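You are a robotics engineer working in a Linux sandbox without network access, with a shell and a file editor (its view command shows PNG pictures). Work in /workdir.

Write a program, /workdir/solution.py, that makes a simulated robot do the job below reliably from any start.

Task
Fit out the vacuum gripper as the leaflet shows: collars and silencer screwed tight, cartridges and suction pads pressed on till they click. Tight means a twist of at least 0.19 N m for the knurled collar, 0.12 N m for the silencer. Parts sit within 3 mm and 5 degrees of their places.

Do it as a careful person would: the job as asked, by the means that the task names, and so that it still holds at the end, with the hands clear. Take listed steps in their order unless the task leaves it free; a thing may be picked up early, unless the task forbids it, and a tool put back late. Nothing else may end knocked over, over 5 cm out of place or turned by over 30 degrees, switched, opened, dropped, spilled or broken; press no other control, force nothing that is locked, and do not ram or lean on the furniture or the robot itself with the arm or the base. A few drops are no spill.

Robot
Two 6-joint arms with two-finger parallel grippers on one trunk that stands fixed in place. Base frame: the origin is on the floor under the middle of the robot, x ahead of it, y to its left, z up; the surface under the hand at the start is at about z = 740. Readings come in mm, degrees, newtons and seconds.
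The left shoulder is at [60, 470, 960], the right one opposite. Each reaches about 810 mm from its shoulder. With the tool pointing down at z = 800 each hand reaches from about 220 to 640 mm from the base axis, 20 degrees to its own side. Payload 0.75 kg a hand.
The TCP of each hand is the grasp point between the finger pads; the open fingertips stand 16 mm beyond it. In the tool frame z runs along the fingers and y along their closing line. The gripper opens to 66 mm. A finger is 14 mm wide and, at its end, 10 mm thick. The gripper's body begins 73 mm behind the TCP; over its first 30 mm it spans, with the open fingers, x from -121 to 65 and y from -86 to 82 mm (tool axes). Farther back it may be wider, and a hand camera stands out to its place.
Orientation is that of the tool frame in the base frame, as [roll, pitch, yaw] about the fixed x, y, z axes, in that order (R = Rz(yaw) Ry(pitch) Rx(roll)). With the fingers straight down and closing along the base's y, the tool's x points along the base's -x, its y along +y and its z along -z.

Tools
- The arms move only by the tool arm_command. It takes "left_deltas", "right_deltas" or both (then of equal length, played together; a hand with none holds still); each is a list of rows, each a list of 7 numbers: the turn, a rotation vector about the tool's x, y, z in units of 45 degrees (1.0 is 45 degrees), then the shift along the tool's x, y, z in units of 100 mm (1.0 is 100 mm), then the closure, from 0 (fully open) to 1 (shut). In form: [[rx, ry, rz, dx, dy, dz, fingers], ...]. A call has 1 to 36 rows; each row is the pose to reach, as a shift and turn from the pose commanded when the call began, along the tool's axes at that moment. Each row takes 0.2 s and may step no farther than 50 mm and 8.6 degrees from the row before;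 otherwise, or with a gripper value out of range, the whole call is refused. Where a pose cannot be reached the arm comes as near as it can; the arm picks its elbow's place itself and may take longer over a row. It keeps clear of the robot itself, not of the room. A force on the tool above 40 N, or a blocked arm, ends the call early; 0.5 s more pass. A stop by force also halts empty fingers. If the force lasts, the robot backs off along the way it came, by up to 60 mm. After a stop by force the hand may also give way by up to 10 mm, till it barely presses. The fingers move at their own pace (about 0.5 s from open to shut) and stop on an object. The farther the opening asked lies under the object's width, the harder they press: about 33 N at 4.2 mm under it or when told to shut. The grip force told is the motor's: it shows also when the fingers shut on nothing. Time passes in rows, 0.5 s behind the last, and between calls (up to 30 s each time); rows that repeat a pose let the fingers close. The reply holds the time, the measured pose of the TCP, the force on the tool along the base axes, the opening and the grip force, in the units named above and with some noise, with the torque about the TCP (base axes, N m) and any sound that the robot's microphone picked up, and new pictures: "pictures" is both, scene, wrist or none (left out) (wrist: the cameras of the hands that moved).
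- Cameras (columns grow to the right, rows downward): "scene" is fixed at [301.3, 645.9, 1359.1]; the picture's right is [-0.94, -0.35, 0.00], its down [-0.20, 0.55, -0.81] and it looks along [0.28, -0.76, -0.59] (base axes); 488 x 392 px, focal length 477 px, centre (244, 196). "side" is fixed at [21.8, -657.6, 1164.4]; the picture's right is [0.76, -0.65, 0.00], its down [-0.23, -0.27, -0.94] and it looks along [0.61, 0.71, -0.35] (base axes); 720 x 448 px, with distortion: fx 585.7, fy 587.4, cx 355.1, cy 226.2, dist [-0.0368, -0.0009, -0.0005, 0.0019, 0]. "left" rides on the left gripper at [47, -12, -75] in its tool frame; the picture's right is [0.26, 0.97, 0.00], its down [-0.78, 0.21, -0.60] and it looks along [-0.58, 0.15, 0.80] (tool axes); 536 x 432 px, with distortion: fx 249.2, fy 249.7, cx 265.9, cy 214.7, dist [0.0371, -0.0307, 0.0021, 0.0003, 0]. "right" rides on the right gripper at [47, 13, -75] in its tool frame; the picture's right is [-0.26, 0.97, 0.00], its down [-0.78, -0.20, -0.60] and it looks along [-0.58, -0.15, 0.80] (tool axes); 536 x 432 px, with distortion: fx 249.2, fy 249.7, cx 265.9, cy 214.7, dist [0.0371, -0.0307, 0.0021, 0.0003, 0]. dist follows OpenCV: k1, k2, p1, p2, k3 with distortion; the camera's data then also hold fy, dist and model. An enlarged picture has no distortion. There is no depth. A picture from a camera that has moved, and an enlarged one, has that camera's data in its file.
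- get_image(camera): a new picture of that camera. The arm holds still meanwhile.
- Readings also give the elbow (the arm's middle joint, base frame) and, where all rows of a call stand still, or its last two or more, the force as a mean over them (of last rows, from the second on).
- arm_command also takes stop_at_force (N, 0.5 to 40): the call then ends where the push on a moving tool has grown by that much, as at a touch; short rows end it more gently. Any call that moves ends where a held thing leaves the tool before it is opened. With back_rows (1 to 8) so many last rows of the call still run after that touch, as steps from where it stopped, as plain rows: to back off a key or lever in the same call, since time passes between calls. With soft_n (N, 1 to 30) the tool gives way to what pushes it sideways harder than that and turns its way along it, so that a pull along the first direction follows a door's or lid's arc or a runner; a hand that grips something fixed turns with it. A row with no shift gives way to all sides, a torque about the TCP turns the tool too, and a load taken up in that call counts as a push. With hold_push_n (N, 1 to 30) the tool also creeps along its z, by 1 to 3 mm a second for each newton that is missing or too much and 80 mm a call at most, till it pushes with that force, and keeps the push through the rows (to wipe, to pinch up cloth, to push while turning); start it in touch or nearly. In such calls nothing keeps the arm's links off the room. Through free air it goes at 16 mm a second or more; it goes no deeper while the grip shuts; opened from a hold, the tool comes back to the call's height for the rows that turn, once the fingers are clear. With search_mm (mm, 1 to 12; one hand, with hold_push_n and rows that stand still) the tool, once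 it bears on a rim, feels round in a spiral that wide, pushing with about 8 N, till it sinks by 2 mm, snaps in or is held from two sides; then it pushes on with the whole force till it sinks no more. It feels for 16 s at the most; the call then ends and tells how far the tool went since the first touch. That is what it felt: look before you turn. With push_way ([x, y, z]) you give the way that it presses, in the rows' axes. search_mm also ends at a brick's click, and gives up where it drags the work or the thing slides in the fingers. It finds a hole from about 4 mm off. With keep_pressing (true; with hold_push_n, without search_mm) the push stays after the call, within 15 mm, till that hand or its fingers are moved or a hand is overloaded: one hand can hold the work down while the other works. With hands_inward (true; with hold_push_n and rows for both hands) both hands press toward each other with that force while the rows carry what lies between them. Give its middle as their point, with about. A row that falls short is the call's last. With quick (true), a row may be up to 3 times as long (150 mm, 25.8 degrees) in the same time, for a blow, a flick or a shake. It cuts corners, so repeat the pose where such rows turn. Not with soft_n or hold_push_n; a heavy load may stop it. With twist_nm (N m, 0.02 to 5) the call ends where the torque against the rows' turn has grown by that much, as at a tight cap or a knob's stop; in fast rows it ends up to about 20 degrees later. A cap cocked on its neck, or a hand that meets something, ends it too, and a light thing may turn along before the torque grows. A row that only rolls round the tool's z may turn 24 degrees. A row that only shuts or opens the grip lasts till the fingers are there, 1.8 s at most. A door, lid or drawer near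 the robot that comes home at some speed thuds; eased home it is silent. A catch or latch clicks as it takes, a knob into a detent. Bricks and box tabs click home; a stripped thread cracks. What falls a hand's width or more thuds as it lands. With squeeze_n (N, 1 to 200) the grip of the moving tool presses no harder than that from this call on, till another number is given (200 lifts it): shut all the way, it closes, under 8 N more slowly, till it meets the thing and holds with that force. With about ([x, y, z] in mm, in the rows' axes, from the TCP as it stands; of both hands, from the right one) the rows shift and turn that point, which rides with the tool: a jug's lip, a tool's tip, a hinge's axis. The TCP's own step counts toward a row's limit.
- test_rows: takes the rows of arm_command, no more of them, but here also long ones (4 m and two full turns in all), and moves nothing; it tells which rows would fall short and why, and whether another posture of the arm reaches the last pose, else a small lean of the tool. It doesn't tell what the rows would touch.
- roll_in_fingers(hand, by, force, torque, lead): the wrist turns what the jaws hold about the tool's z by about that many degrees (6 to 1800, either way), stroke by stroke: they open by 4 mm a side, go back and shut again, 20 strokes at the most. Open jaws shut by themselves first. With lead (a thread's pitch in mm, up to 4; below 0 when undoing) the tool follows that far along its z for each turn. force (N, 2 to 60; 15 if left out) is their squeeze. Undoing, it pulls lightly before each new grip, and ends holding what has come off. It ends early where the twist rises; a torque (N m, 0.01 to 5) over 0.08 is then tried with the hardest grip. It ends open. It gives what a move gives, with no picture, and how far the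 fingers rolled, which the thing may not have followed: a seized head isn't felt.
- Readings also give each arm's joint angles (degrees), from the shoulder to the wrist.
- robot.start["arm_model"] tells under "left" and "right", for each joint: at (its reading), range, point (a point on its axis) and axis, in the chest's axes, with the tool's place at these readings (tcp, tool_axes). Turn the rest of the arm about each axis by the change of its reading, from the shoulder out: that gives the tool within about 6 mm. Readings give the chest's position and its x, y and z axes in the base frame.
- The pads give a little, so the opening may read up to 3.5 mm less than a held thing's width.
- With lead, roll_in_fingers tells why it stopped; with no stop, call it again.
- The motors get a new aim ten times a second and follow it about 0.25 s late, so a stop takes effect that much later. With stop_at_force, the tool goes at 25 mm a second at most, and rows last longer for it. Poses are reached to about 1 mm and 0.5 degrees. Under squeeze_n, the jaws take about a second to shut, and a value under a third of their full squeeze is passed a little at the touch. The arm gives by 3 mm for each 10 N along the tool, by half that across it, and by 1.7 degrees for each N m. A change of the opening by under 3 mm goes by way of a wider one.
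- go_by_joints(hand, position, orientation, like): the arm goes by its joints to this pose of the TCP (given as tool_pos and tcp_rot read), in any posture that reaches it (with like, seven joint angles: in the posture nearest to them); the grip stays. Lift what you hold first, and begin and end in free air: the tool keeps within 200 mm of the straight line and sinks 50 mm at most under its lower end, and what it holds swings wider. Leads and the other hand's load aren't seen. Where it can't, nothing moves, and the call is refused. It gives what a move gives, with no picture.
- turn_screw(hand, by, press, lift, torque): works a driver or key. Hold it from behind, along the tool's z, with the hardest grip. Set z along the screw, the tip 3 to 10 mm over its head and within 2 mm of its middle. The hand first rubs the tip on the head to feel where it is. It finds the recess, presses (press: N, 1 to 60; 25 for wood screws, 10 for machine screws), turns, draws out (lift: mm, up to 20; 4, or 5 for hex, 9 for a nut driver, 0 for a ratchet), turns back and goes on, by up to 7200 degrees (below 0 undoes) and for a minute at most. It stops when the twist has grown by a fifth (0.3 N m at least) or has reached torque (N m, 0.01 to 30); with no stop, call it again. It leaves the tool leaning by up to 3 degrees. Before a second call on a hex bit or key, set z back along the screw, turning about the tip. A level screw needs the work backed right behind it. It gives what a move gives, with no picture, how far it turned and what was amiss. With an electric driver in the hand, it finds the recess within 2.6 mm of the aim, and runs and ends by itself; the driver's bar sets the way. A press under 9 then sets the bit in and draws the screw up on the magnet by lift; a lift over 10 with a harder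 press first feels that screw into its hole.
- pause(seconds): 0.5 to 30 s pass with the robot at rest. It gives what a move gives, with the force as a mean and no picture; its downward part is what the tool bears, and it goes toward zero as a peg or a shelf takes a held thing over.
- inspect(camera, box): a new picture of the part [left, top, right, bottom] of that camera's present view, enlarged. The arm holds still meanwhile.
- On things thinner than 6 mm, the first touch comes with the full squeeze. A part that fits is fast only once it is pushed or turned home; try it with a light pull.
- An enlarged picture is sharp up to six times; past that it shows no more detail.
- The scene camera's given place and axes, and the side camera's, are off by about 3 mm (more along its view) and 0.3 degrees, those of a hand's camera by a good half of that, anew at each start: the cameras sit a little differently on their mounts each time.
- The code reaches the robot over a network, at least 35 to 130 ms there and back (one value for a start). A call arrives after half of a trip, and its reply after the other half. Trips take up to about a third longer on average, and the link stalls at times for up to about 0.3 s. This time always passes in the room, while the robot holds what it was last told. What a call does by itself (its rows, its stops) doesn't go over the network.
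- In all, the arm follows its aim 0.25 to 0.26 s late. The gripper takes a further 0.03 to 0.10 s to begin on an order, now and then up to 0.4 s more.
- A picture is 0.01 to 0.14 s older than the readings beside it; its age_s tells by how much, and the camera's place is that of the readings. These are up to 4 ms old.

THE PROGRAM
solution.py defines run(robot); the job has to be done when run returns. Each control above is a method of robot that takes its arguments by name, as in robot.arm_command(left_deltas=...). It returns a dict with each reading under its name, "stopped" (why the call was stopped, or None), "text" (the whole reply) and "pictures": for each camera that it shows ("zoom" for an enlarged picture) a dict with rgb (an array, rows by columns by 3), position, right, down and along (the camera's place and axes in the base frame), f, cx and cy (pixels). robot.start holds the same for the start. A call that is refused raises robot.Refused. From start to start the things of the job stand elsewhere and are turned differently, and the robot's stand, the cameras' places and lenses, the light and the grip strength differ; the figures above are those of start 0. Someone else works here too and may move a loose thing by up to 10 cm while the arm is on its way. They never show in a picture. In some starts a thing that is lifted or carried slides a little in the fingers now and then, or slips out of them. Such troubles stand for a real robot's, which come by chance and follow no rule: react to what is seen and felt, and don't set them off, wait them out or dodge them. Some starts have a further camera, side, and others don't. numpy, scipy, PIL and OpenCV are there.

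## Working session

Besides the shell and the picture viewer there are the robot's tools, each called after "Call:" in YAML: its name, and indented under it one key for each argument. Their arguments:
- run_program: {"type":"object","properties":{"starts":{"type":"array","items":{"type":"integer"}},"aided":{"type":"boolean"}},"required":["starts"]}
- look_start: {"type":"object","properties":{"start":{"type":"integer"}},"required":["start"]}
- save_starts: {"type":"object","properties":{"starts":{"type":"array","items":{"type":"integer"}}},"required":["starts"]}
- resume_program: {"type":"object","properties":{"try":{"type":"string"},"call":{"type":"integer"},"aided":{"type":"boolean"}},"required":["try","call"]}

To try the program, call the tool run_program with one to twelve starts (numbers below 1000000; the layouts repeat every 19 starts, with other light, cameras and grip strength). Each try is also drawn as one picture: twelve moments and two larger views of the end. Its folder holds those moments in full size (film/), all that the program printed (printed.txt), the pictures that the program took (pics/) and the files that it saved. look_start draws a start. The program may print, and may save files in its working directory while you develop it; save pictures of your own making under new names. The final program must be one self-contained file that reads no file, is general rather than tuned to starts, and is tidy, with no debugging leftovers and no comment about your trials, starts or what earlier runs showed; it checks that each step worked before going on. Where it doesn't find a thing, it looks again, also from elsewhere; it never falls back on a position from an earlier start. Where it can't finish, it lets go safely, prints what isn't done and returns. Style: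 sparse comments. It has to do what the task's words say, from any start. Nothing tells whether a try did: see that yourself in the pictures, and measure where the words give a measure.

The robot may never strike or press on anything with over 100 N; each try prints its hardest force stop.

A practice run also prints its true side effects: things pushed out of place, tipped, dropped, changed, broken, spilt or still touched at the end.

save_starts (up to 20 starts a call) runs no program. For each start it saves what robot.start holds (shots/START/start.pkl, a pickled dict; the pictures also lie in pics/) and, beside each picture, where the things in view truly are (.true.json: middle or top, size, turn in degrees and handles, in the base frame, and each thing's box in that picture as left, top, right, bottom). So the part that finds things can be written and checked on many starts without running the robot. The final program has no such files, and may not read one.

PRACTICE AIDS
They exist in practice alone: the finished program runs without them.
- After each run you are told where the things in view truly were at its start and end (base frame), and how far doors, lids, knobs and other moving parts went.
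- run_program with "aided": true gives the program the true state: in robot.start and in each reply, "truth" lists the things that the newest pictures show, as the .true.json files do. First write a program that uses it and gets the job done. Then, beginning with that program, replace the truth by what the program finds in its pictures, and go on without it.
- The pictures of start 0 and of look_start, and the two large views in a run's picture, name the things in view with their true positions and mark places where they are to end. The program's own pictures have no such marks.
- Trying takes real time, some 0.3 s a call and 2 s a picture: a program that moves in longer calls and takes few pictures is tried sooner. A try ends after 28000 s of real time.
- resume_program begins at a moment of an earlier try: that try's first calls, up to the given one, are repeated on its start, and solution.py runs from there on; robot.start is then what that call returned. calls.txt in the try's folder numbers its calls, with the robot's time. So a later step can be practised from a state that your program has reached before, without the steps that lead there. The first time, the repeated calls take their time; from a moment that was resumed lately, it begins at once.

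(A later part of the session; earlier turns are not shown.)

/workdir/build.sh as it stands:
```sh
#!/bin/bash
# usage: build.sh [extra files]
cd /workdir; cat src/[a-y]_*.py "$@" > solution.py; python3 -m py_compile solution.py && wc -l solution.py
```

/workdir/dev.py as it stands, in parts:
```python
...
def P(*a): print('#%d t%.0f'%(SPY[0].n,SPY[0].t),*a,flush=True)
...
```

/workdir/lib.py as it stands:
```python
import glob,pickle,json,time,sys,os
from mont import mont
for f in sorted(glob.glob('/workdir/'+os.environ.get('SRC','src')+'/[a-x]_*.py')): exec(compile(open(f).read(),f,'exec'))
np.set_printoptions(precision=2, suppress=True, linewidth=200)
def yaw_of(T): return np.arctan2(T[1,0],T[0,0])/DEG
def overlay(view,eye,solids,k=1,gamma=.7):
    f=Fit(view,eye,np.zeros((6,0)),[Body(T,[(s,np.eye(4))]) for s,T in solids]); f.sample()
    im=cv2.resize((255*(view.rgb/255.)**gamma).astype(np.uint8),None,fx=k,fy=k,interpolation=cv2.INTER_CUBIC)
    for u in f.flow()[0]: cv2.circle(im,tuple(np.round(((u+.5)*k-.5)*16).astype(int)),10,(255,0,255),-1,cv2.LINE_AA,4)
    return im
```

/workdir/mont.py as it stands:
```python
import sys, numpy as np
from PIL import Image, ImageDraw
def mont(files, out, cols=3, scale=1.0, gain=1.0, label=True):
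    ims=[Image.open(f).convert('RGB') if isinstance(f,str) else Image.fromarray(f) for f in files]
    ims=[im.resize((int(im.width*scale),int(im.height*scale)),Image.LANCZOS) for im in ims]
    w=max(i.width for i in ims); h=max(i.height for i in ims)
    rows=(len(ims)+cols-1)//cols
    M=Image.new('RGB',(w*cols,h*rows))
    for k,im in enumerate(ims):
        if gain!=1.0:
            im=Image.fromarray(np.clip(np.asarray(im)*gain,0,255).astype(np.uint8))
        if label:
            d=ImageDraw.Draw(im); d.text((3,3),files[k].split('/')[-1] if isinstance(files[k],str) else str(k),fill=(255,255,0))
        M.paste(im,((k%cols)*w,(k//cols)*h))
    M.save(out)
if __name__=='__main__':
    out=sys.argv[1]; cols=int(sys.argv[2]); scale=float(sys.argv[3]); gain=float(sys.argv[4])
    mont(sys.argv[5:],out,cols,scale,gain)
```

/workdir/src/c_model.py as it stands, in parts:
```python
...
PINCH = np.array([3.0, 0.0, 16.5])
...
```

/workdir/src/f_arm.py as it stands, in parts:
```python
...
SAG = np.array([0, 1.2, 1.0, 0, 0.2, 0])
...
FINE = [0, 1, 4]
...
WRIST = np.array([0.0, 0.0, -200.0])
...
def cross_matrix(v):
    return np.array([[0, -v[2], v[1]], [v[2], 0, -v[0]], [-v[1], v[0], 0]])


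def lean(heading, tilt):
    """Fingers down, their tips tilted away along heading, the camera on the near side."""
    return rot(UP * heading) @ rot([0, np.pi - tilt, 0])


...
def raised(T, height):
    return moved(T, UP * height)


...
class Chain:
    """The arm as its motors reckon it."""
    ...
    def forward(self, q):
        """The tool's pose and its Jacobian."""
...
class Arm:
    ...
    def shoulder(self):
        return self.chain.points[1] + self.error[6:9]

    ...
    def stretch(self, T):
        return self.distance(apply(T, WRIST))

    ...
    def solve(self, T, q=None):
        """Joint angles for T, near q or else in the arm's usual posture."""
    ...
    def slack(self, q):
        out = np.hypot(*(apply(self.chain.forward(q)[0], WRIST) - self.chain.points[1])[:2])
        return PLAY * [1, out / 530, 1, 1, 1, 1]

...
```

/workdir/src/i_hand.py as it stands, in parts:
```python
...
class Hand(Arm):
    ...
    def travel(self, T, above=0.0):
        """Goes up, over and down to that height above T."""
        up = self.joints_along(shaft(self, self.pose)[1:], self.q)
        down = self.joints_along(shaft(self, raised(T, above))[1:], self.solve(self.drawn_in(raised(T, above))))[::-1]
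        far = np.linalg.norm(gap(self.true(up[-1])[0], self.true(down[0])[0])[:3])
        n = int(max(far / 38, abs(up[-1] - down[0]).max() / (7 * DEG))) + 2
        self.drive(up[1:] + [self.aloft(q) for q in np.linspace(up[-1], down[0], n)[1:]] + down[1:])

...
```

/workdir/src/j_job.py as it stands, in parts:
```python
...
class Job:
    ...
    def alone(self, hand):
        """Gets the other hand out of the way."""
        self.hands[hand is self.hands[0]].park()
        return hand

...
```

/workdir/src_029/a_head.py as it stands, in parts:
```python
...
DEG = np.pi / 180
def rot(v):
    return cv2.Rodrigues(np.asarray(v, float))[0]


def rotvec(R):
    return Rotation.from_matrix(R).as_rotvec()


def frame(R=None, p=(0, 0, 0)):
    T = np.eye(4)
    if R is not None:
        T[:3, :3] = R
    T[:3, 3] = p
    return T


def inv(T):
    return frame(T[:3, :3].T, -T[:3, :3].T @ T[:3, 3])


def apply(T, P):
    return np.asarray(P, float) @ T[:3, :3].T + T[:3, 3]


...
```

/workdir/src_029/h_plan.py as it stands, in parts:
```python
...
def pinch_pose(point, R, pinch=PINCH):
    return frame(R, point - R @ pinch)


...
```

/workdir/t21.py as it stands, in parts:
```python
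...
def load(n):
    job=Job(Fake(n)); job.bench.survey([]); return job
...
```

```bash
cd /workdir; for s in 55 57; do echo "## $s"; grep -E "TROUBLE|SEARCH|found|END|stopped" runs/030_start$s/out.txt | cut -c1-220; done; for s in 1 3 7 12; do echo "## $s"; grep -E "=====|TROUBLE|SEARCH|found|RESULT|no way|SET|PICK|route" runs/030_start$s/out.txt | cut -c1-210; done
```

```text
## 55
#442 t791 !! None stopped in row 19 (left hand): the held thing left the tool; the commanded pose is now the measured one
#1085 t1843 END [('large', 3)]
## 57
#915 t1655 SEEK xes: [[1.0, 0.0, 0.0001], [0.0, 1.0, 0.0], [-0.0001, 0.0, 1.0]] | heard: snap | stopped in row 3 (left hand): it sank and bears again, or is held from two sides; the commanded pose is now the measured one
#915 t1655 !! snap stopped in row 3 (left hand): it sank and bears again, or is held from two sides; the commanded pose is now the measured one
#1160 t1982 END []
## 1
#14 t63 ===== large pad
#17 t81 PICK right large pad [ 437.8 -192.   754. ] tilt 54  
#30 t96 SET [307.6 -25.  746.6] slant 56 tilt 20
#48 t123 SEARCH large pad [237.6 -26.8 740. ]
#62 t172   found [307.7 -25.3 746.6] [0.8 0.3 0.6] None [([494.0, -101.0, 772.0], 0), ([318.0, -15.0, 757.0], 55)]
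#62 t172 route 1.8s right [ 354.6 -225.6  740. ]
#64 t198 PICK right large pad [308.4 -26.2 746.6] tilt 21  ('axis', array([0.8, 0.3, 0.6]), 'q', array([ 65. ,  60.3,  35.6, -17.2, 102.5,  55.9]))
#75 t211 SET [ 354.6 -225.6  740. ] slant 0 tilt 60
#96 t244 RESULT large pad steps 2 True true large su [351.0, -217.0, 758.0] d[-4.4  5.1  0. ] yaw 145.0 tilt 0
#99 t250 ===== small pad
#101 t278 PICK right small pad [ 426.4 -118.9  754. ] tilt 18  
#113 t293 SET [ 309.7 -136.9  747.6] slant 71 tilt 53
#130 t317 SEARCH small pad [ 299.4 -206.1  740. ]
#137 t340   found [ 303.7 -135.2  755. ] [-0.4  0.9  0. ] None [([507.0, -172.0, 772.0], 0), ([293.0, -113.0, 754.0], 87)]
#137 t340 route 2.2s right [ 564.7 -255.1  740. ]
#139 t355 PICK right small pad [ 302.7 -134.4  755. ] tilt 48  ('axis', array([-0.4,  0.9,  0. ]), 'q', array([ 70.5,  55.5,  61.6, -31.3, 105.2, 141.7]))
#149 t365 SET [ 564.7 -255.1  740. ] slant 0 tilt 42
#169 t398 RESULT small pad steps 2 True true small su [560.0, -250.0, 758.0] d[-5.3  3.4  0. ] yaw 57.0 tilt 0
#172 t404 ===== large pad
#174 t432 PICK right large pad [ 498.5 -106.2  754. ] tilt 30  
#178 t438 TROUBLE the right hand met something ['pinch', 'lower']
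#186 t451 ===== small pad
#188 t477 PICK right small pad [ 511.4 -177.2  754. ] tilt 54  
#202 t492 SET [327.6 -30.4 747.6] slant 71 tilt 17
#219 t516 SEARCH small pad [316.5  38.7 740. ]
#227 t545   found [324.7 -25.2 755. ] [-0.5  0.8  0. ] None [([311.0, -5.0, 754.0], 87), ([560.0, -250.0, 758.0], 0)]
#227 t545 route 1.6s right [ 624.7 -255.   740. ]
#229 t554 PICK right small pad [325.2 -26.5 755. ] tilt 32  ('axis', array([-0.5,  0.8,  0. ]), 'q', array([ 73.4,  57.3,  47.9, -31.4,  92.3, -43.9]))
#240 t566 SET [ 624.7 -255.   740. ] slant 0 tilt 60
#258 t593 RESULT small pad steps 2 True true small su [621.0, -252.0, 758.0] d[-5.8  3.7  0. ] yaw 128.0 tilt 0
## 3
#14 t62 ===== large pad
#17 t80 PICK right large pad [ 507.5 -179.8  754. ] tilt 60  
#31 t97 SET [419.5  45.  746.6] slant 56 tilt 21
#49 t123 SEARCH large pad [421.8 115.  740. ]
#56 t150   found [422.   46.3 746.6] [0.1 0.8 0.6] None [([607.0, -165.0, 772.0], 0), ([422.0, 51.0, 757.0], 56)]
#56 t150 route 1.4s left [392.2 119.8 740. ]
#58 t162 PICK left large pad [423.   45.6 746.6] tilt 4  ('axis', array([0.1, 0.8, 0.6]), 'q', array([ 49. ,  47.6,  57.6,  -2.1,  77.5, 134.2]))
#70 t177 SET [392.2 119.8 740. ] slant 0 tilt 60
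#89 t208 RESULT large pad steps 2 True true large su [389.0, 109.0, 758.0] d[ -2.5 -10.    0. ] yaw -11.0 tilt 0
#92 t215 ===== small pad
#94 t252 PICK right small pad [ 544.9 -118.   754. ] tilt 36  
#110 t271 SET [416.3 -98.8 747.6] slant 71 tilt 35
#127 t296 SEARCH small pad [366.  -50.2 740. ]
#134 t323   found [413.5 -98.3 755. ] [-0.8  0.5  0. ] None [([569.0, -227.0, 772.0], 0), ([397.0, -97.0, 754.0], 87)]
#134 t323 route 1.8s right [ 421.4 -150.3  740. ]
#136 t336 PICK right small pad [413.7 -97.6 755. ] tilt 48  ('axis', array([-0.8,  0.5,  0. ]), 'q', array([ 68.1,  47.5,  79.3, -53. ,  72.4, 122.7]))
#152 t354 SET [ 421.4 -150.3  740. ] slant 0 tilt 42
#171 t388 RESULT small pad steps 2 True true small su [423.0, -159.0, 758.0] d[ -1.1 -10.3   0. ] yaw -10.0 tilt 0
#174 t394 ===== large pad
#176 t421 PICK right large pad [ 607.8 -156.5  754. ] tilt 30  
#187 t434 SET [413.5 -39.4 746.6] slant 56 tilt 26
#204 t461 SEARCH large pad [349.6 -68.  740. ]
#212 t488   found [415.1 -39.3 746.6] [-0.7  0.5  0.6] None [([401.0, -41.0, 757.0], 56), ([389.0, 109.0, 758.0], 0)]
#212 t488 route 1.1s right [391.6 -90.2 740. ]
#214 t498 PICK right large pad [415.6 -39.6 746.6] tilt 26  ('axis', array([-0.7,  0.5,  0.6]), 'q', array([ 63.5,  49.5,  59.1, -29.4,  76. , -77.6]))
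#229 t516 SET [391.6 -90.2 740. ] slant 0 tilt 30
#247 t542 RESULT large pad steps 2 True true large su [391.0, -98.0, 758.0] d[-0.9 -9.8  0. ] yaw 105.0 tilt 0
#250 t550 ===== small pad
#252 t567 PICK right small pad [ 569.7 -218.5  754. ] tilt 36  
#263 t580 SET [417.7   8.3 747.6] slant 71 tilt 35
#279 t603 SEARCH small pad [347.8   4.7 740. ]
#286 t631   found [415.3  11.9 755. ] [-0.9  0.3  0. ] None [([396.0, 8.0, 754.0], 87), ([423.0, -159.0, 758.0], 0)]
#286 t631 route 1.1s left [662.8 299.  740. ]
#288 t640 PICK left small pad [415.6  12.  755. ] tilt 48  ('axis', array([-0.9,  0.3,  0. ]), 'q', array([ 65.9,  38.2,  97.8, -78.7,  32.7, 111.7]))
#299 t652 SET [662.8 299.  740. ] slant 0 tilt 42
#317 t685 RESULT small pad steps 2 True true small su [662.0, 290.0, 758.0] d[-2.2 -8.5  0. ] yaw -64.0 tilt 0
## 7
#14 t58 ===== large pad
#17 t76 PICK right large pad [ 379.4 -275.4  754. ] tilt 30  
#30 t92 SET [248.9   0.4 746.6] slant 56 tilt 26
#81 t154 SEARCH large pad [274.6 -64.7 740. ]
#88 t181   found [248.   -1.8 746.6] [ 0.1 -0.8  0.6] None [([429.0, -185.0, 772.0], 0), ([251.0, -18.0, 757.0], 56)]
#88 t181 route 3.4s right [479.8 -58.7 740. ]
#90 t193 PICK right large pad [249.1  -2.5 746.6] tilt 20  ('axis', array([ 0.1, -0.8,  0.6]), 'q', array([ 60.5,  23.1, 105.9,  29. ,  31.9, -56.9]))
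#102 t207 SET [479.8 -58.7 740. ] slant 0 tilt 36
#121 t236 RESULT large pad steps 2 True true large su [482.0, -59.0, 758.0] d[ 1.  -1.5  0. ] yaw 159.0 tilt 0
#124 t245 ===== small pad
#126 t261 PICK right small pad [ 357.2 -206.4  754. ] tilt 54  
#138 t277 SET [265.1  52.2 747.6] slant 71 tilt 20
#156 t300 TROUBLE the small pad does not come down on the table []
#194 t351 ===== large pad
#196 t366 PICK right large pad [ 428.6 -184.5  754. ] tilt 36  
#209 t381 SET [ 280.1 -178.   746.6] slant 56 tilt 20
#251 t424 TROUBLE the large pad does not come down on the table []
#288 t467 ===== small pad
#291 t500 PICK right small pad [ 449.8 -253.5  754. ] tilt 42  
#305 t516 SET [ 259.1 -103.8  747.6] slant 71 tilt 29
#356 t578 SEARCH small pad [208.8 -55.1 740. ]
#363 t600   found [ 254.3 -100.5  755. ] [-0.3  1.   0. ] None [([249.0, -83.0, 754.0], 87), ([244.0, 52.0, 754.0], 87)]
#363 t600 route 5.4s left [508.8 241.4 740. ]
#367 t631 TROUBLE the small pad is not where it was ['fetch', 'grasp', 'see']
#373 t638 SEARCH small pad [256.5  47.8 760.4]
#381 t665   found [260.7  59.  755. ] [-0.9 -0.4  0. ] None [([249.0, -83.0, 754.0], 87), ([244.0, 52.0, 754.0], 87)]
#381 t665 route 1.7s right [569.6   1.6 740. ]
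#385 t686 PICK right small pad [254.1 -99.1 755. ] tilt 36  ('axis', array([-0.3,  0.9,  0. ]), 'q', array([ 75.3,  48.1,  67.5, -19.1,  93.4, -27.7]))
#412 t709 TROUBLE the fingers did not close on the small pad ['fetch', 'grasp', 'pinch']
#417 t715 SEARCH small pad [254.  -98.9 755. ]
#425 t741   found [ 254.3 -100.7  755. ] [-0.3  1.   0. ] None [([249.0, -83.0, 754.0], 87), ([244.0, 52.0, 754.0], 87)]
#425 t741 route 13.0s left [470.1 225.5 755. ]
#429 t777 PICK left small pad [259.3  58.5 755. ] tilt 0  ('axis', array([-0.9, -0.4,  0. ]), 'q', array([ 70.9,  30.4,  92.2,  -9.2,  56.3, -85.3]))
#440 t789 SET [470.1 225.5 755. ] slant 90 tilt 0
#451 t808 route 2.1s right [569.6   1.6 740. ]
#455 t827 PICK right small pad [254.2 -99.6 755. ] tilt 36  ('axis', array([-0.3,  0.9,  0. ]), 'q', array([ 75. ,  48.4,  66.9, -19.8,  93.5, -28.8]))
#482 t849 TROUBLE the fingers did not close on the small pad ['fetch', 'grasp', 'pinch']
#487 t855 SEARCH small pad [254.3 -99.4 755. ]
#495 t881   found [ 254.5 -100.5  755. ] [-0.3  1.   0. ] None [([249.0, -83.0, 754.0], 87), ([484.0, 241.0, 754.0], 87)]
#495 t881 route 0.9s left [538.8 241.5 740. ]
#499 t903 PICK left small pad [473.8 225.  755. ] tilt 48  ('axis', array([0.5, 0.9, 0. ]), 'q', array([  10.7,   50.4,   72.3,   41.2,   82.1, -127.6]))
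#509 t914 SET [538.8 241.5 740. ] slant 0 tilt 42
#519 t931 TROUBLE there is no way to get at the small pad ['fetch', 'route', 'make_way']
#525 t962 TROUBLE there is no way to get at the small pad ['fetch', 'route', 'make_way']
#530 t1002 RESULT small pad steps 8 True true small su [249.0, -83.0, 754.0] d[ 0.7  0.  -1. ] yaw -160.0 tilt 87
## 12
#14 t64 ===== large pad
#17 t86 PICK right large pad [ 417.9 -132.   754. ] tilt 42  
#32 t102 SET [294.2 -42.3 746.6] slant 56 tilt 14
#48 t124 SEARCH large pad [342.9 -92.5 740. ]
#55 t151   found [294.3 -39.6 746.6] [0.3 0.8 0.6] None [([514.0, -95.0, 772.0], 0), ([299.0, -28.0, 757.0], 56)]
#55 t151 route 1.8s right [350.  -58.4 740. ]
#57 t161 PICK right large pad [294.8 -39.9 746.6] tilt 8  ('axis', array([0.2, 0.8, 0.6]), 'q', array([62.9, 47.5, 58.4, -5.4, 83.8, -7. ]))
#71 t177 SET [350.  -58.4 740. ] slant 0 tilt 48
#90 t203 RESULT large pad steps 2 True true large su [349.0, -59.0, 758.0] d[ 0.1 -2.   0. ] yaw 168.0 tilt 0
#93 t211 ===== small pad
#95 t232 PICK right small pad [445.3 -64.7 754. ] tilt 42  
#110 t248 SET [309.9  60.2 747.6] slant 71 tilt 29
#129 t276 SEARCH small pad [276.1 121.5 740. ]
#137 t307   found [308.3  61.1 755. ] [-0.6 -0.8  0. ] None [([486.0, -161.0, 772.0], 0), ([297.0, 45.0, 754.0], 87)]
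#137 t307 route 2.4s left [529.3 391.9 740. ]
#139 t319 PICK left small pad [308.   61.2 755. ] tilt 36  ('axis', array([-0.6, -0.8,  0. ]), 'q', array([ 74.7,  52.3,  59.3, -29. ,  90.2, -46.6]))
#166 t341 TROUBLE the fingers did not close on the small pad ['fetch', 'grasp', 'pinch']
#172 t348 SEARCH small pad [307.8  61.  755. ]
#180 t376   found [308.2  60.8 755. ] [-0.6 -0.8  0. ] None [([486.0, -161.0, 772.0], 0), ([297.0, 45.0, 754.0], 87)]
#180 t376 route 2.4s left [529.3 391.9 740. ]
#182 t388 PICK left small pad [308.1  61.  755. ] tilt 36  ('axis', array([-0.6, -0.8,  0. ]), 'q', array([ 74.6,  52.5,  58.4, -28.8,  90.7, -46.3]))
#209 t410 TROUBLE the fingers did not close on the small pad ['fetch', 'grasp', 'pinch']
#215 t416 SEARCH small pad [307.8  61.2 755. ]
#223 t444   found [308.4  61.1 755. ] [-0.6 -0.8  0. ] None [([486.0, -161.0, 772.0], 0), ([297.0, 45.0, 754.0], 87)]
#223 t444 route 3.7s left [529.3 391.9 740. ]
#225 t458 PICK left small pad [307.8  61.3 755. ] tilt 36  ('axis', array([-0.6, -0.8,  0. ]), 'q', array([ 74.7,  52.1,  58.8, -29. ,  90.3, -47. ]))
#252 t480 TROUBLE the fingers did not close on the small pad ['fetch', 'grasp', 'pinch']
#258 t486 SEARCH small pad [307.6  61.3 755. ]
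#266 t513   found [308.1  59.8 755. ] [-0.6 -0.8  0. ] None [([486.0, -161.0, 772.0], 0), ([297.0, 45.0, 754.0], 87)]
#266 t513 route 3.4s left [529.3 391.9 740. ]
#268 t528 PICK left small pad [307.6  60.9 755. ] tilt 36  ('axis', array([-0.6, -0.8,  0. ]), 'q', array([ 74.7,  52.3,  59. , -29.2,  90.1, -47. ]))
#295 t550 TROUBLE the fingers did not close on the small pad ['fetch', 'grasp', 'pinch']
#301 t556 SEARCH small pad [307.1  60.8 755. ]
#309 t583   found [308.3  60.9 755. ] [-0.6 -0.8  0. ] None [([486.0, -161.0, 772.0], 0), ([297.0, 45.0, 754.0], 87)]
#309 t583 route 4.0s left [529.3 391.9 740. ]
#311 t598 PICK left small pad [307.9  61.2 755. ] tilt 36  ('axis', array([-0.6, -0.8,  0. ]), 'q', array([ 74.5,  52.4,  58.9, -28.8,  90.8, -46.8]))
#338 t620 TROUBLE the fingers did not close on the small pad ['fetch', 'grasp', 'pinch']
#344 t626 SEARCH small pad [307.7  61.1 755. ]
#352 t654   found [308.2  60.7 755. ] [-0.6 -0.8  0. ] None [([486.0, -161.0, 772.0], 0), ([297.0, 45.0, 754.0], 87)]
#352 t654 route 3.2s left [529.3 391.9 740. ]
#354 t668 PICK left small pad [307.8  61.4 755. ] tilt 36  ('axis', array([-0.6, -0.8,  0. ]), 'q', array([ 74.4,  52.5,  58.4, -29. ,  90.6, -47.1]))
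#381 t690 TROUBLE the fingers did not close on the small pad ['fetch', 'grasp', 'pinch']
#387 t696 SEARCH small pad [307.4  61.1 755. ]
#395 t723   found [308.4  60.9 755. ] [-0.6 -0.8  0. ] None [([486.0, -161.0, 772.0], 0), ([297.0, 45.0, 754.0], 87)]
#395 t723 route 4.2s left [529.3 391.9 740. ]
#397 t737 PICK left small pad [307.9  61.1 755. ] tilt 36  ('axis', array([-0.6, -0.8,  0. ]), 'q', array([ 74.8,  52.6,  58.6, -28.9,  90.7, -47. ]))
#424 t759 TROUBLE the fingers did not close on the small pad ['fetch', 'grasp', 'pinch']
#430 t765 SEARCH small pad [307.9  61.1 755. ]
#438 t792   found [308.1  59.8 755. ] [-0.6 -0.8  0. ] None [([486.0, -161.0, 772.0], 0), ([297.0, 45.0, 754.0], 87)]
#438 t792 route 3.6s left [529.3 391.9 740. ]
#440 t806 PICK left small pad [307.9  61.2 755. ] tilt 36  ('axis', array([-0.6, -0.8,  0. ]), 'q', array([ 74.8,  52.2,  59.6, -29.1,  90.1, -46.9]))
#467 t828 TROUBLE the fingers did not close on the small pad ['fetch', 'grasp', 'pinch']
#472 t833 SEARCH small pad [307.5  60.8 755. ]
#480 t859   found [308.1  59.8 755. ] [-0.6 -0.8  0. ] None [([486.0, -161.0, 772.0], 0), ([297.0, 45.0, 754.0], 87)]
#480 t859 route 3.3s left [529.3 391.9 740. ]
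#482 t872 PICK left small pad [307.9  61.1 755. ] tilt 36  ('axis', array([-0.6, -0.8,  0. ]), 'q', array([ 75. ,  52.6,  58.1, -29.2,  90.7, -47.3]))
#509 t894 TROUBLE the fingers did not close on the small pad ['fetch', 'grasp', 'pinch']
#517 t905 RESULT small pad steps 8 False true small su [297.0, 45.0, 754.0] d[ 0.3 -2.2 -1. ] yaw -40.0 tilt 87
#520 t912 ===== large pad
#522 t925 PICK right large pad [514.6 -93.3 754. ] tilt 30  
#531 t935 SET [311.6 -22.8 746.6] slant 56 tilt 26
#573 t974 TROUBLE the large pad does not come down on the table []
#612 t1017 ===== small pad
#615 t1031 PICK right small pad [ 487.1 -159.8  754. ] tilt 36  
#626 t1044 SET [527.   18.7 747.6] slant 71 tilt 35
#645 t1069 SEARCH small pad [307.9  61.2 755. ]
#652 t1095   found [308.1  59.8 755. ] [-0.6 -0.8  0. ] None [([525.0, 0.0, 754.0], 87), ([297.0, 45.0, 754.0], 87)]
#652 t1095 SEARCH small pad [502.8  84.4 740. ]
#659 t1125   found [528.3  19.5 755. ] [-0.2 -1.   0. ] None [([525.0, 0.0, 754.0], 87), ([297.0, 45.0, 754.0], 87)]
#659 t1125 route 14.6s left [526.2 374.1 755. ]
#661 t1153 PICK left small pad [308.1  60.6 755. ] tilt 24  ('axis', array([-0.6, -0.8,  0. ]), 'q', array([ 65.5,  25.2, 105.2, -21.4,  29.1, 135.2]))
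#674 t1170 SET [526.2 374.1 755. ] slant 90 tilt 0
#685 t1190 TROUBLE there is no way to get at the small pad ['fetch', 'route', 'make_way']
#691 t1202 TROUBLE there is no way to get at the small pad ['fetch', 'route', 'make_way']
#693 t1210 TROUBLE there is no way to get at the small pad ['fetch', 'route', 'make_way']
#695 t1218 TROUBLE there is no way to get at the small pad ['fetch', 'route', 'make_way']
#697 t1225 TROUBLE there is no way to get at the small pad ['fetch', 'route', 'make_way']
#699 t1233 TROUBLE there is no way to get at the small pad ['fetch', 'route', 'make_way']
#701 t1241 TROUBLE there is no way to get at the small pad ['fetch', 'route', 'make_way']
#705 t1253 RESULT small pad steps 8 True true small su [525.0, 0.0, 754.0] d[ 0.  -2.9 -1. ] yaw -11.0 tilt 87
```

```bash
cd /workdir; sed -n '/^#139 t319/,/^#166 t341 TROU/p' runs/030_start12/out.txt | cut -c1-200;  sed -n '/^#531 t935/,/^#573 t974 TROU/p' runs/030_start12/out.txt | cut -c1-200; sed -n '/^#138 t277/,/^#156 t300 TROU/p' runs/030_start7/out.txt | cut -c1-200; sed -n '/^#174 t432/,/^#178 t438 TROU/p' runs/030_start1/out.txt | cut -c1-200; cat > t63.py <<'EOF'
from lib import *
for run,side,a,b in (('030_start12','left',141,166),('030_start12','right',534,560),('030_start7','right',141,156)):
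    m,L,_,E=pickle.load(open(f'runs/{run}/log.pkl','rb'))
    st=E[0]; ch=Chain(st['arm_model'][side],frame(np.transpose(st['chest axes']),st['chest position']))
    print(run,side)
    for n,name,k,r in L:
        if a<=n<=b and name=='arm_command':
            q=np.radians(r[side+'_joint angles'])[ch.joints]; T,J=ch.forward(q)
            J=J[:3]-cross_matrix(T[:3,:3]@PINCH)@J[3:]
            print(n,q/DEG,apply(T,PINCH),r[side+'_wrist_force'],'sv',np.linalg.svd(J[:,FINE])[1].round())
EOF
python3 t63.py
```

```text
#139 t319  look 0.63 n327 [ 0.3  1.5 -1.8] [ 0.4 -0.4 -0.2] small pad 0.69 frame 0.59 pad board 0.69
#139 t319 PICK left small pad [308.   61.2 755. ] tilt 36  ('axis', array([-0.6, -0.8,  0. ]), 'q', array([ 74.7,  52.3,  59.3, -29. ,  90.2, -46.6]))
#141 t322  look 0.61 n283 [-0.3 -0.2  0.4] [ 0.  -0.1 -0. ] small pad 0.66 frame 0.55 pad board 0.67
#153 t331   lower 12 calls [ -1.  -3. -25.] F 0.8
#165 t340   lower 12 calls [ -1.7  -3.6 -46.2] F 1.4
#166 t341 TROUBLE the fingers did not close on the small pad ['fetch', 'grasp', 'pinch']
#531 t935   lift 3 calls [ 0.2  0.8 21.3] o 40.2
#531 t935 SET [311.6 -22.8 746.6] slant 56 tilt 26
#533 t943  look 0.65 n162 [0.1 1.4 3.9] [-0.  0.  0.] large pad 0.70 frame 0.62 pad board 0.53
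#533 t943   grip 0.67 n69 [ 0.2 -0.1 -0. ] [-0.3  0.9] o 40.2 true large su [299.0, -16.0, 797.0] d[-0.1 -2.1 -2.2] yaw -130.0 tilt 56
#535 t945  look 0.64 n157 [-0.3 -0.1  0.4] [ 0.1  0.1 -0. ] large pad 0.71 frame 0.58
#535 t945   grip 0.68 n70 [ 0.  0. -0.] [-0.2 -0. ] o 40.2 true large su [298.0, -17.0, 795.0] d[-0.3 -2.2 -2. ] yaw -130.0 tilt 56
#547 t954   lower 12 calls [  2.1   2.2 -35.4] F 1.3
#573 t974   sink 26 calls [-2.2 -2.6 37. ] F 0.6
#573 t974 TROUBLE the large pad does not come down on the table []
#138 t277   lift 4 calls [ 1.3 -0.2 24. ] o 27.6
#138 t277 SET [265.1  52.2 747.6] slant 71 tilt 20
#140 t285  look 0.47 n77 [-0.4  3.8  2.8] [ 0.8 -0.2  0. ] frame 0.33 sleeve board 0.81
#140 t285   grip 0.76 n79 [-0.2  0.   0.2] [-0.4 -0.6] o 27.5 true small su [251.0, 48.0, 801.0] d[ 0.  -1.2  0.7] yaw -169.0 tilt 64
#142 t288  look 0.50 n70 [-0.5 -0.3 -0. ] [-0.1 -0.2  0.1] frame 0.38 sleeve board 0.76
#142 t288   grip 0.57 n86 [-2.  -0.8 -2.3] [2.1 2.6] o 27.3 true small su [248.0, 45.0, 783.0] d[ 0.1 -0.4  0.4] yaw -162.0 tilt 70
#154 t298   lower 12 calls [  1.8   0.6 -23.5] F 4.9
#155 t298   sink 1 calls [-1.6 -0.6 26.6] F 7.3
#156 t300 TROUBLE the small pad does not come down on the table []
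#174 t432  look 0.63 n935 [-0.6 -1.2  1.1] [-0.  -0.1  0.1] large pad 0.69 frame 0.69 sleeve board 0.59 pad board 0.54
#174 t432 PICK right large pad [ 498.5 -106.2  754. ] tilt 30  
#176 t435  look 0.63 n890 [ 0.1 -0.  -0.6] [-0.  -0.1 -0. ] large pad 0.72 frame 0.64 sleeve board 0.58 pad board 0.57
#178 t438 TROUBLE the right hand met something ['pinch', 'lower']
030_start12 left
141 [ 74.4  53.4  59.5 -28.8  89.1 -46.1] [291.34  34.67 799.93] [-1.9, 2.2, 2.0] sv [518. 483. 210.]
142 [ 74.4  53.4  59.5 -28.8  89.1 -46.1] [291.34  34.67 799.93] [0.5, 3.0, 2.0] sv [518. 483. 210.]
143 [ 74.4  53.4  59.5 -28.8  89.1 -46.1] [291.34  34.67 799.93] [0.1, 3.0, 2.1] sv [518. 483. 210.]
144 [ 74.4  53.4  59.5 -28.8  89.1 -46.1] [291.34  34.67 799.93] [-0.6, 2.3, 1.6] sv [518. 483. 210.]
145 [ 74.4  53.4  59.5 -28.8  89.1 -46.1] [291.34  34.67 799.93] [-0.8, 2.5, 1.4] sv [518. 483. 210.]
146 [ 74.4  53.4  59.5 -28.8  89.1 -46.1] [291.34  34.67 799.93] [-0.4, 2.3, 1.1] sv [518. 483. 210.]
147 [ 74.4  53.4  59.5 -28.8  89.1 -46.1] [291.34  34.67 799.93] [-0.9, 2.3, 1.7] sv [518. 483. 210.]
148 [ 74.4  53.4  59.5 -28.8  89.1 -46.1] [291.34  34.67 799.93] [-0.3, 2.2, 0.7] sv [518. 483. 210.]
149 [ 74.4  53.5  59.5 -28.8  89.1 -46.1] [291.27  34.94 799.1 ] [0.0, 3.5, 2.1] sv [518. 483. 210.]
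150 [ 74.4  53.5  59.5 -28.8  89.1 -46.1] [291.27  34.94 799.1 ] [0.2, 2.6, 1.8] sv [518. 483. 210.]
151 [ 74.4  53.5  59.5 -28.8  89.1 -46.1] [291.27  34.94 799.1 ] [-0.7, 1.4, 0.8] sv [518. 483. 210.]
152 [ 74.4  53.5  59.5 -28.8  89.1 -46.1] [291.27  34.94 799.1 ] [-0.3, 2.0, 2.5] sv [518. 483. 210.]
153 [ 74.4  53.5  59.5 -28.7  89.1 -46.1] [290.93  34.92 798.93] [0.1, 2.0, 0.8] sv [518. 483. 210.]
154 [ 74.3  53.5  59.5 -28.7  89.1 -46.1] [291.69  35.32 798.93] [-0.5, 2.4, 0.9] sv [518. 483. 210.]
155 [ 74.3  53.5  59.5 -28.7  89.1 -46.1] [291.69  35.32 798.93] [0.0, 2.6, 2.3] sv [518. 483. 210.]
156 [ 74.3  53.5  59.5 -28.7  89.1 -46.1] [291.69  35.32 798.93] [-1.4, 1.6, 1.9] sv [518. 483. 210.]
157 [ 74.3  53.5  59.5 -28.7  89.1 -46.1] [291.69  35.32 798.93] [-0.5, 1.0, 1.6] sv [518. 483. 210.]
158 [ 74.3  53.5  59.5 -28.7  89.1 -46.1] [291.69  35.32 798.93] [0.0, 1.1, 1.5] sv [518. 483. 210.]
159 [ 74.3  53.5  59.5 -28.7  89.1 -46.1] [291.69  35.32 798.93] [0.1, 1.7, 1.5] sv [518. 483. 210.]
160 [ 74.3  53.6  59.5 -28.7  89.1 -46.1] [291.61  35.59 798.09] [0.1, 1.7, 0.9] sv [518. 483. 210.]
161 [ 74.3  53.6  59.5 -28.7  89.1 -46.1] [291.61  35.59 798.09] [-0.1, 1.4, 1.8] sv [518. 483. 210.]
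162 [ 74.3  53.6  59.5 -28.7  89.1 -46.1] [291.61  35.59 798.09] [-0.8, 1.7, 1.7] sv [518. 483. 210.]
163 [ 74.3  53.6  59.5 -28.7  89.1 -46.1] [291.61  35.59 798.09] [-0.4, 1.5, 1.1] sv [518. 483. 210.]
164 [ 74.3  53.6  59.5 -28.7  89.1 -46.1] [291.61  35.59 798.09] [0.4, 1.6, 1.7] sv [518. 483. 210.]
165 [ 74.3  53.6  59.5 -28.7  89.1 -46.1] [291.61  35.59 798.09] [-1.3, 2.3, 1.4] sv [518. 483. 210.]
166 [ 74.3  53.7  59.4 -28.7  89.5 -46.1] [291.3   36.71 798.19] [-2.2, 9.2, 0.7] sv [516. 482. 210.]
030_start12 right
534 [ 73.   51.6  62.6 -29.1  79.6 -60. ] [308.54 -19.61 792.44] [1.1, 3.1, 1.2] sv [544. 507. 206.]
535 [ 73.   51.6  62.6 -29.1  79.6 -60. ] [308.54 -19.61 792.44] [1.0, 3.3, 1.4] sv [544. 507. 206.]
536 [ 73.   51.6  62.6 -29.1  79.5 -60. ] [308.61 -19.25 792.34] [1.0, 2.9, 1.8] sv [544. 507. 206.]
537 [ 73.   51.6  62.7 -29.1  79.5 -60. ] [308.45 -19.77 791.94] [-0.1, 2.2, 1.0] sv [544. 506. 206.]
538 [ 73.   51.6  62.7 -29.1  79.4 -60. ] [308.53 -19.41 791.84] [0.7, 1.3, 1.2] sv [544. 507. 206.]
539 [ 73.   51.6  62.7 -29.1  79.4 -60. ] [308.53 -19.41 791.84] [0.2, 1.8, 1.7] sv [544. 507. 206.]
540 [ 73.   51.6  62.7 -29.1  79.4 -60. ] [308.53 -19.41 791.84] [0.7, 0.8, 1.7] sv [544. 507. 206.]
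541 [ 73.   51.6  62.7 -29.1  79.4 -60. ] [308.53 -19.41 791.84] [0.8, 0.8, 2.0] sv [544. 507. 206.]
542 [ 73.   51.6  62.7 -29.1  79.4 -60. ] [308.53 -19.41 791.84] [0.0, 2.3, 1.5] sv [544. 507. 206.]
543 [ 73.   51.6  62.8 -29.1  79.4 -60. ] [308.37 -19.92 791.43] [-0.2, 0.6, 1.0] sv [544. 506. 206.]
544 [ 73.   51.6  62.8 -29.1  79.4 -60. ] [308.37 -19.92 791.43] [-0.1, 1.2, 1.0] sv [544. 506. 206.]
545 [ 73.   51.6  62.8 -29.1  79.4 -60. ] [308.37 -19.92 791.43] [-0.6, 0.8, 1.1] sv [544. 506. 206.]
546 [ 73.   51.7  62.8 -29.1  79.4 -60. ] [308.29 -20.21 790.55] [0.5, -0.1, 1.0] sv [544. 506. 206.]
547 [ 73.   51.7  62.8 -29.1  79.4 -60. ] [308.29 -20.21 790.55] [-0.1, 0.0, 1.3] sv [544. 506. 206.]
548 [ 73.   51.7  62.8 -29.1  79.4 -60. ] [308.29 -20.21 790.55] [-0.2, 0.4, 0.8] sv [544. 506. 206.]
549 [ 73.   51.7  62.8 -29.1  79.4 -60. ] [308.29 -20.21 790.55] [-1.0, 0.9, 0.9] sv [544. 506. 206.]
550 [ 73.   51.7  62.8 -29.1  79.4 -60. ] [308.29 -20.21 790.55] [-0.2, 1.7, 0.1] sv [544. 506. 206.]
551 [ 73.   51.7  62.8 -29.1  79.4 -60. ] [308.29 -20.21 790.55] [0.2, 0.7, 0.4] sv [544. 506. 206.]
552 [ 73.   51.7  62.8 -29.1  79.3 -60. ] [308.36 -19.85 790.45] [1.0, 0.5, 0.5] sv [544. 506. 206.]
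553 [ 73.   51.7  62.9 -29.1  79.3 -60. ] [308.2  -20.36 790.05] [-0.2, 0.3, 0.6] sv [544. 506. 206.]
554 [ 73.   51.7  62.9 -29.1  79.3 -60. ] [308.2  -20.36 790.05] [-0.9, 0.2, 0.7] sv [544. 506. 206.]
555 [ 73.   51.7  62.9 -29.1  79.3 -60. ] [308.2  -20.36 790.05] [-0.2, 0.0, 1.2] sv [544. 506. 206.]
556 [ 73.   51.7  62.9 -29.1  79.3 -60. ] [308.2  -20.36 790.05] [-0.4, 0.7, 1.4] sv [544. 506. 206.]
557 [ 73.   51.7  62.9 -29.1  79.3 -59.9] [308.2  -20.37 790.05] [-0.8, 0.5, 1.8] sv [544. 506. 206.]
558 [ 73.   51.7  62.9 -29.1  79.3 -59.9] [308.2  -20.37 790.05] [-0.5, 0.3, 0.2] sv [544. 506. 206.]
559 [ 73.   51.7  62.9 -29.1  79.3 -59.9] [308.2  -20.37 790.05] [-0.1, -1.1, 0.8] sv [544. 506. 206.]
560 [ 73.   51.7  62.9 -29.1  79.3 -59.9] [308.2  -20.37 790.05] [0.2, -0.4, 0.0] sv [544. 506. 206.]
030_start7 right
141 [  74.2   38.2   90.2  -19.2   29.9 -105.3] [248.17  51.41 777.56] [-0.2, 0.9, 2.4] sv [602. 554. 152.]
142 [  74.2   38.2   90.2  -19.3   29.9 -105.3] [248.35  51.4  777.62] [0.4, 1.4, 2.4] sv [602. 554. 152.]
143 [  74.2   38.2   90.3  -19.3   29.9 -105.3] [248.17  50.76 777.06] [-0.2, -0.2, 1.8] sv [601. 553. 152.]
144 [  74.2   38.2   90.3  -19.3   29.9 -105.3] [248.17  50.76 777.06] [-0.1, -1.1, 1.9] sv [601. 553. 152.]
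145 [  74.2   38.2   90.3  -19.3   29.9 -105.3] [248.17  50.76 777.06] [-0.3, -0.8, 1.8] sv [601. 553. 152.]
146 [  74.2   38.2   90.3  -19.3   29.9 -105.3] [248.17  50.76 777.06] [-0.2, -1.0, 1.1] sv [601. 553. 152.]
147 [  74.2   38.3   90.3  -19.3   29.9 -105.3] [248.08  50.45 776.1 ] [-0.2, 0.0, 1.6] sv [601. 553. 152.]
148 [  74.2   38.3   90.3  -19.3   29.9 -105.3] [248.08  50.45 776.1 ] [0.0, -1.1, 2.6] sv [601. 553. 152.]
149 [  74.2   38.3   90.3  -19.3   29.9 -105.3] [248.08  50.45 776.1 ] [-0.6, -1.0, 2.6] sv [601. 553. 152.]
150 [  74.2   38.3   90.3  -19.3   29.9 -105.3] [248.08  50.45 776.1 ] [0.5, -1.3, 2.2] sv [601. 553. 152.]
151 [  74.2   38.3   90.3  -19.3   29.9 -105.3] [248.08  50.45 776.1 ] [0.5, -0.9, 1.1] sv [601. 553. 152.]
152 [  74.2   38.3   90.3  -19.3   29.9 -105.3] [248.08  50.45 776.1 ] [0.5, -0.2, 2.5] sv [601. 553. 152.]
153 [  74.2   38.4   90.4  -19.4   29.8 -105. ] [247.98  49.83 774.75] [0.0, -0.6, 1.4] sv [601. 552. 152.]
154 [  74.2   38.4   90.4  -19.6   29.6 -104.7] [248.32  50.52 775.1 ] [1.8, -0.2, 4.9] sv [602. 553. 151.]
155 [  74.2   38.4   90.4  -19.7   29.6 -104.7] [248.5   50.51 775.15] [0.7, -0.7, 7.3] sv [602. 553. 151.]
156 [  74.8   38.1   90.4  -19.9   30.7 -104.2] [243.86  49.42 776.79] [0.9, 4.0, -4.5] sv [599. 550. 153.]
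```

```bash
cd /workdir; cat > e16.py <<'EOF'

def main(robot):
    rng=np.random.default_rng(int(abs(robot.start['left_tool_pos'][0]*1000+robot.start['right_tool_pos'][1]*10)))
    job=Job(robot); out=[]
    for h in job.hands: h.travel(h.rest)
    for h in job.hands:
        s=np.sign(h.shoulder[1])
        job.alone(h).travel(frame(lean(-s*55*DEG,0),(300,s*100,1000)))
        T0=h.chain.forward(h.aim-SAG*h.slack(h.aim))[0]
        n=0
        while n<110:
            p=np.array([rng.uniform(230,380),rng.uniform(-200,250)*s,rng.uniform(745,800)])
            R=rot(np.r_[rng.normal(0,.45,2),0])@lean(rng.uniform(0,6.3),0)
            T=pinch_pose(p,R); w=apply(T,WRIST)
            if not 170<w[0]<260 or h.stretch(T)>590 or h.stretch(raised(T,150))>598: continue
            try: q=h.solve(T); q2=h.solve(raised(T,150),q)
            except Trouble: continue
            if min(q[4],q2[4])<18*DEG or abs(q[3])>95*DEG or abs(q[:,None]-h.chain.range).min()<3*DEG: continue
            poses=[raised(T,z) for z in np.linspace(150,0,31)]
            steps=[inv(T0)@X for X in poses]
            rows=[[*map(float,np.r_[rotvec(X[:3,:3])/(45*DEG),X[:3,3]/100]),0.0] for X in steps]
            try: r=robot.test_rows(**{h.side+'_deltas':rows})
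            except robot.Refused as e: P('refused',e); n+=1; continue
            n+=1; out.append((h.side,poses,q,r['text']))
            if n<8: P(h.side,w,q/DEG,r['text'][:600])
    pickle.dump(out,open('probe.pkl','wb'))
EOF
./build.sh dev.py e16.py
```

```text
2081 solution.py
```

Call:
run_program:
  starts: [7,0]

```text
start 7: the program ran to its end; ended at 44 s after 225 calls; force stops 0; side effects: none; picture: runs/031_start7/film.png
truly, at the start (base frame, mm): spacer sleeve middle [515.0, 130.0, 765.0], turned 61.0 degrees; spacer sleeve middle [486.0, 78.0, 765.0], turned 61.0 degrees; spacer sleeve middle [466.0, 157.0, 765.0], turned 61.0 degrees; spacer sleeve middle [437.0, 105.0, 765.0], turned 61.0 degrees; knurled collar middle [417.0, 184.0, 760.0], turned 61.0 degrees; large suction pad middle [429.0, -185.0, 772.0], turned 107.0 degrees; knurled collar middle [388.0, 132.0, 760.0], turned 61.0 degrees; large suction pad middle [379.0, -276.0, 772.0], turned 107.0 degrees; knurled collar middle [368.0, 212.0, 760.0], turned 61.0 degrees; small suction pad middle [450.0, -254.0, 772.0], turned 107.0 degrees; knurled collar middle [339.0, 159.0, 760.0], turned 61.0 degrees; small suction pad middle [358.0, -207.0, 772.0], turned 107.0 degrees; silencer middle [519.0, -195.0, 784.0], turned 107.0 degrees; ejector cartridge middle [505.0, -149.0, 771.0], turned 107.0 degrees; filter cartridge middle [534.0, -241.0, 768.0], turned 107.0 degrees; sleeve board middle [427.0, 145.0, 750.0], turned -119.0 degrees
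truly, at the end (base frame, mm): spacer sleeve middle [515.0, 130.0, 765.0], turned 61.0 degrees; spacer sleeve middle [486.0, 78.0, 765.0], turned 61.0 degrees; spacer sleeve middle [466.0, 157.0, 765.0], turned 61.0 degrees; spacer sleeve middle [437.0, 105.0, 765.0], turned 61.0 degrees; knurled collar middle [417.0, 184.0, 760.0], turned 61.0 degrees; large suction pad middle [429.0, -185.0, 772.0], turned 107.0 degrees; knurled collar middle [388.0, 132.0, 760.0], turned 61.0 degrees; large suction pad middle [379.0, -276.0, 772.0], turned 107.0 degrees; knurled collar middle [368.0, 212.0, 760.0], turned 61.0 degrees; small suction pad middle [450.0, -254.0, 772.0], turned 107.0 degrees; knurled collar middle [339.0, 159.0, 760.0], turned 61.0 degrees; small suction pad middle [358.0, -207.0, 772.0], turned 107.0 degrees; silencer middle [519.0, -195.0, 784.0], turned 107.0 degrees; ejector cartridge middle [505.0, -149.0, 771.0], turned 107.0 degrees; filter cartridge middle [534.0, -241.0, 768.0], turned 107.0 degrees; pad board middle [443.0, -218.0, 753.0], turned -73.0 degrees
truly, parts that move: brown mailer front wall turns from 90 (shut) to 0 (open) degrees: 0 at the start, 0 to 0 on the way, 0 at the end

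start 0: the program ran to its end; ended at 44 s after 225 calls; force stops 0; side effects: none; picture: runs/031_start0/film.png
truly, at the start (base frame, mm): spacer sleeve middle [654.0, 229.0, 765.0], turned 86.0 degrees; spacer sleeve middle [649.0, 169.0, 765.0], turned 86.0 degrees; spacer sleeve middle [598.0, 233.0, 765.0], turned 86.0 degrees; spacer sleeve middle [594.0, 173.0, 765.0], turned 86.0 degrees; knurled collar middle [542.0, 237.0, 760.0], turned 86.0 degrees; large suction pad middle [536.0, -201.0, 772.0], turned 79.0 degrees; knurled collar middle [538.0, 177.0, 760.0], turned 86.0 degrees; large suction pad middle [450.0, -257.0, 772.0], turned 79.0 degrees; knurled collar middle [486.0, 241.0, 760.0], turned 86.0 degrees; small suction pad middle [522.0, -272.0, 772.0], turned 79.0 degrees; knurled collar middle [482.0, 181.0, 760.0], turned 86.0 degrees; small suction pad middle [464.0, -186.0, 772.0], turned 79.0 degrees; silencer middle [612.0, -253.0, 784.0], turned 79.0 degrees; ejector cartridge middle [621.0, -206.0, 771.0], turned 79.0 degrees; filter cartridge middle [602.0, -300.0, 768.0], turned 79.0 degrees; pad board middle [533.0, -237.0, 753.0], turned -101.0 degrees
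truly, at the end (base frame, mm): spacer sleeve middle [654.0, 229.0, 765.0], turned 86.0 degrees; spacer sleeve middle [649.0, 169.0, 765.0], turned 86.0 degrees; spacer sleeve middle [598.0, 233.0, 765.0], turned 86.0 degrees; spacer sleeve middle [594.0, 173.0, 765.0], turned 86.0 degrees; knurled collar middle [542.0, 237.0, 760.0], turned 86.0 degrees; large suction pad middle [536.0, -201.0, 772.0], turned 79.0 degrees; knurled collar middle [538.0, 177.0, 760.0], turned 86.0 degrees; large suction pad middle [450.0, -257.0, 772.0], turned 79.0 degrees; knurled collar middle [486.0, 241.0, 760.0], turned 86.0 degrees; small suction pad middle [522.0, -272.0, 772.0], turned 79.0 degrees; knurled collar middle [482.0, 181.0, 760.0], turned 86.0 degrees; small suction pad middle [464.0, -186.0, 772.0], turned 79.0 degrees; silencer middle [612.0, -253.0, 784.0], turned 79.0 degrees; ejector cartridge middle [621.0, -206.0, 771.0], turned 79.0 degrees; filter cartridge middle [602.0, -300.0, 768.0], turned 79.0 degrees; pad board middle [533.0, -237.0, 753.0], turned -101.0 degrees
truly, parts that move: brown mailer front wall turns from 90 (shut) to 0 (open) degrees: 0 at the start, 0 to 0 on the way, 0 at the end
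```

```bash
cd /workdir; cat runs/031_start7/out.txt | cut -c1-520 | head -12; python3 - <<'EOF'
import pickle,re,collections
c=collections.Counter()
for s in (0,7):
    for side,poses,q,t in pickle.load(open(f'/workdir/runs/031_start{s}/probe.pkl','rb')):
        for x in re.split(r'[\n;]',t): c[re.sub(r'-?\d+\.?\d*','N',x)[:160]]+=1
for k,v in c.most_common(14): print(v,k)
EOF
```

```text
#4 t14 left [225.4  96.8 996.5] [ 66.3  26.9 106.1 -26.2  40.  -43.1] every row is in reach
#5 t14 left [223.8 184.6 970.3] [  60.3   20.8  125.5  -58.2   40.9 -117.2] every row is in reach
#6 t14 left [229.   42.4 885.5] [ 68.6  48.7  90.8 -50.2  86.   22.2] every row is in reach
#7 t14 left [220.8  83.5 956.5] [ 67.6  33.6 103.9 -23.5  52.9 -21.9] left hand would fall short: row 29, 30, 31 (row 29: the arm would meet the robot's body; short by 6.0 mm and 0.0 degrees; no clear posture reaches the last pose from here; it does with the tool turned by [3.0, 14.0, 4.0] degrees about the base axes)
#8 t14 left [176.1 -21.1 920.9] [ 76.8  50.2  78.  -52.6  77.5 124.9] every row is in reach
#9 t14 left [241.3 108.7 952. ] [ 63.5  32.4 107.6 -17.5  68.6 124.3] every row is in reach
#10 t14 left [239.  190.2 969.4] [  57.6   21.3  124.8   -0.3   25.6 -132.5] every row is in reach
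#116 t34 right [ 195.9 -170.   941.6] [ 65.8  25.8 125.5 -49.8  40.1 171.4] right hand would fall short: row 26, 27, 28, 29, 30, 31 (row 26: the arm would meet the robot's body; short by 6.0 mm and 0.0 degrees; no clear posture reaches the last pose from here; it does with the tool turned by [-5.0, 13.0, -6.0] degrees about the base axes)
#117 t34 right [ 198.5 -154.1  958.5] [ 66.5  24.5 122.  -43.5  39.8 150.2] right hand would fall short: row 31 (row 31: the arm would meet the robot's body; short by 7.0 mm and 0.0 degrees; no clear posture reaches the last pose from here; it does with the tool turned by [-9.0, 11.0, -6.0] degrees about the base axes)
#118 t34 right [ 238.1   44.5 1003.8] [ 71.   48.7  62.9 -13.8  68.5 117.5] every row is in reach
#119 t34 right [253.7 -40.8 948.7] [ 65.8  41.6  89.4 -33.2  60.4 -25. ] every row is in reach
#120 t34 right [255.8 -50.5 962.4] [ 65.1  38.7  91.9 -20.2  67.6 158.4] every row is in reach
293 every row is in reach
147  short by N mm and N degrees
131  no clear posture reaches the last pose from here
131  it does with the tool turned by [N, N, N] degrees about the base axes)
13 right hand would fall short: row N (row N: the arm would meet the robot's body
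10 left hand would fall short: row N, N, N, N, N, N, N, N, N, N, N, N, N, N, N, N, N, N, N, N, N, N, N, N, N, N, N, N, N, N, N (row N: joint N at its end (N is at 
9 left hand would fall short: row N, N (row N: the arm would meet the robot's body
9 left hand would fall short: row N, N, N (row N: the arm would meet the robot's body
9  another posture of the arm reaches the last pose)
9 right hand would fall short: row N, N, N, N (row N: the arm would meet the robot's body
9 right hand would fall short: row N, N (row N: the arm would meet the robot's body
8 left hand would fall short: row N, N, N, N, N (row N: the arm would meet the robot's body
8 right hand would fall short: row N, N, N (row N: the arm would meet the robot's body
8 right hand would fall short: row N, N, N, N, N, N, N, N, N, N, N, N, N, N, N, N, N, N, N, N, N, N, N, N, N, N, N, N, N, N, N (row N: joint N at its end (N is at
```

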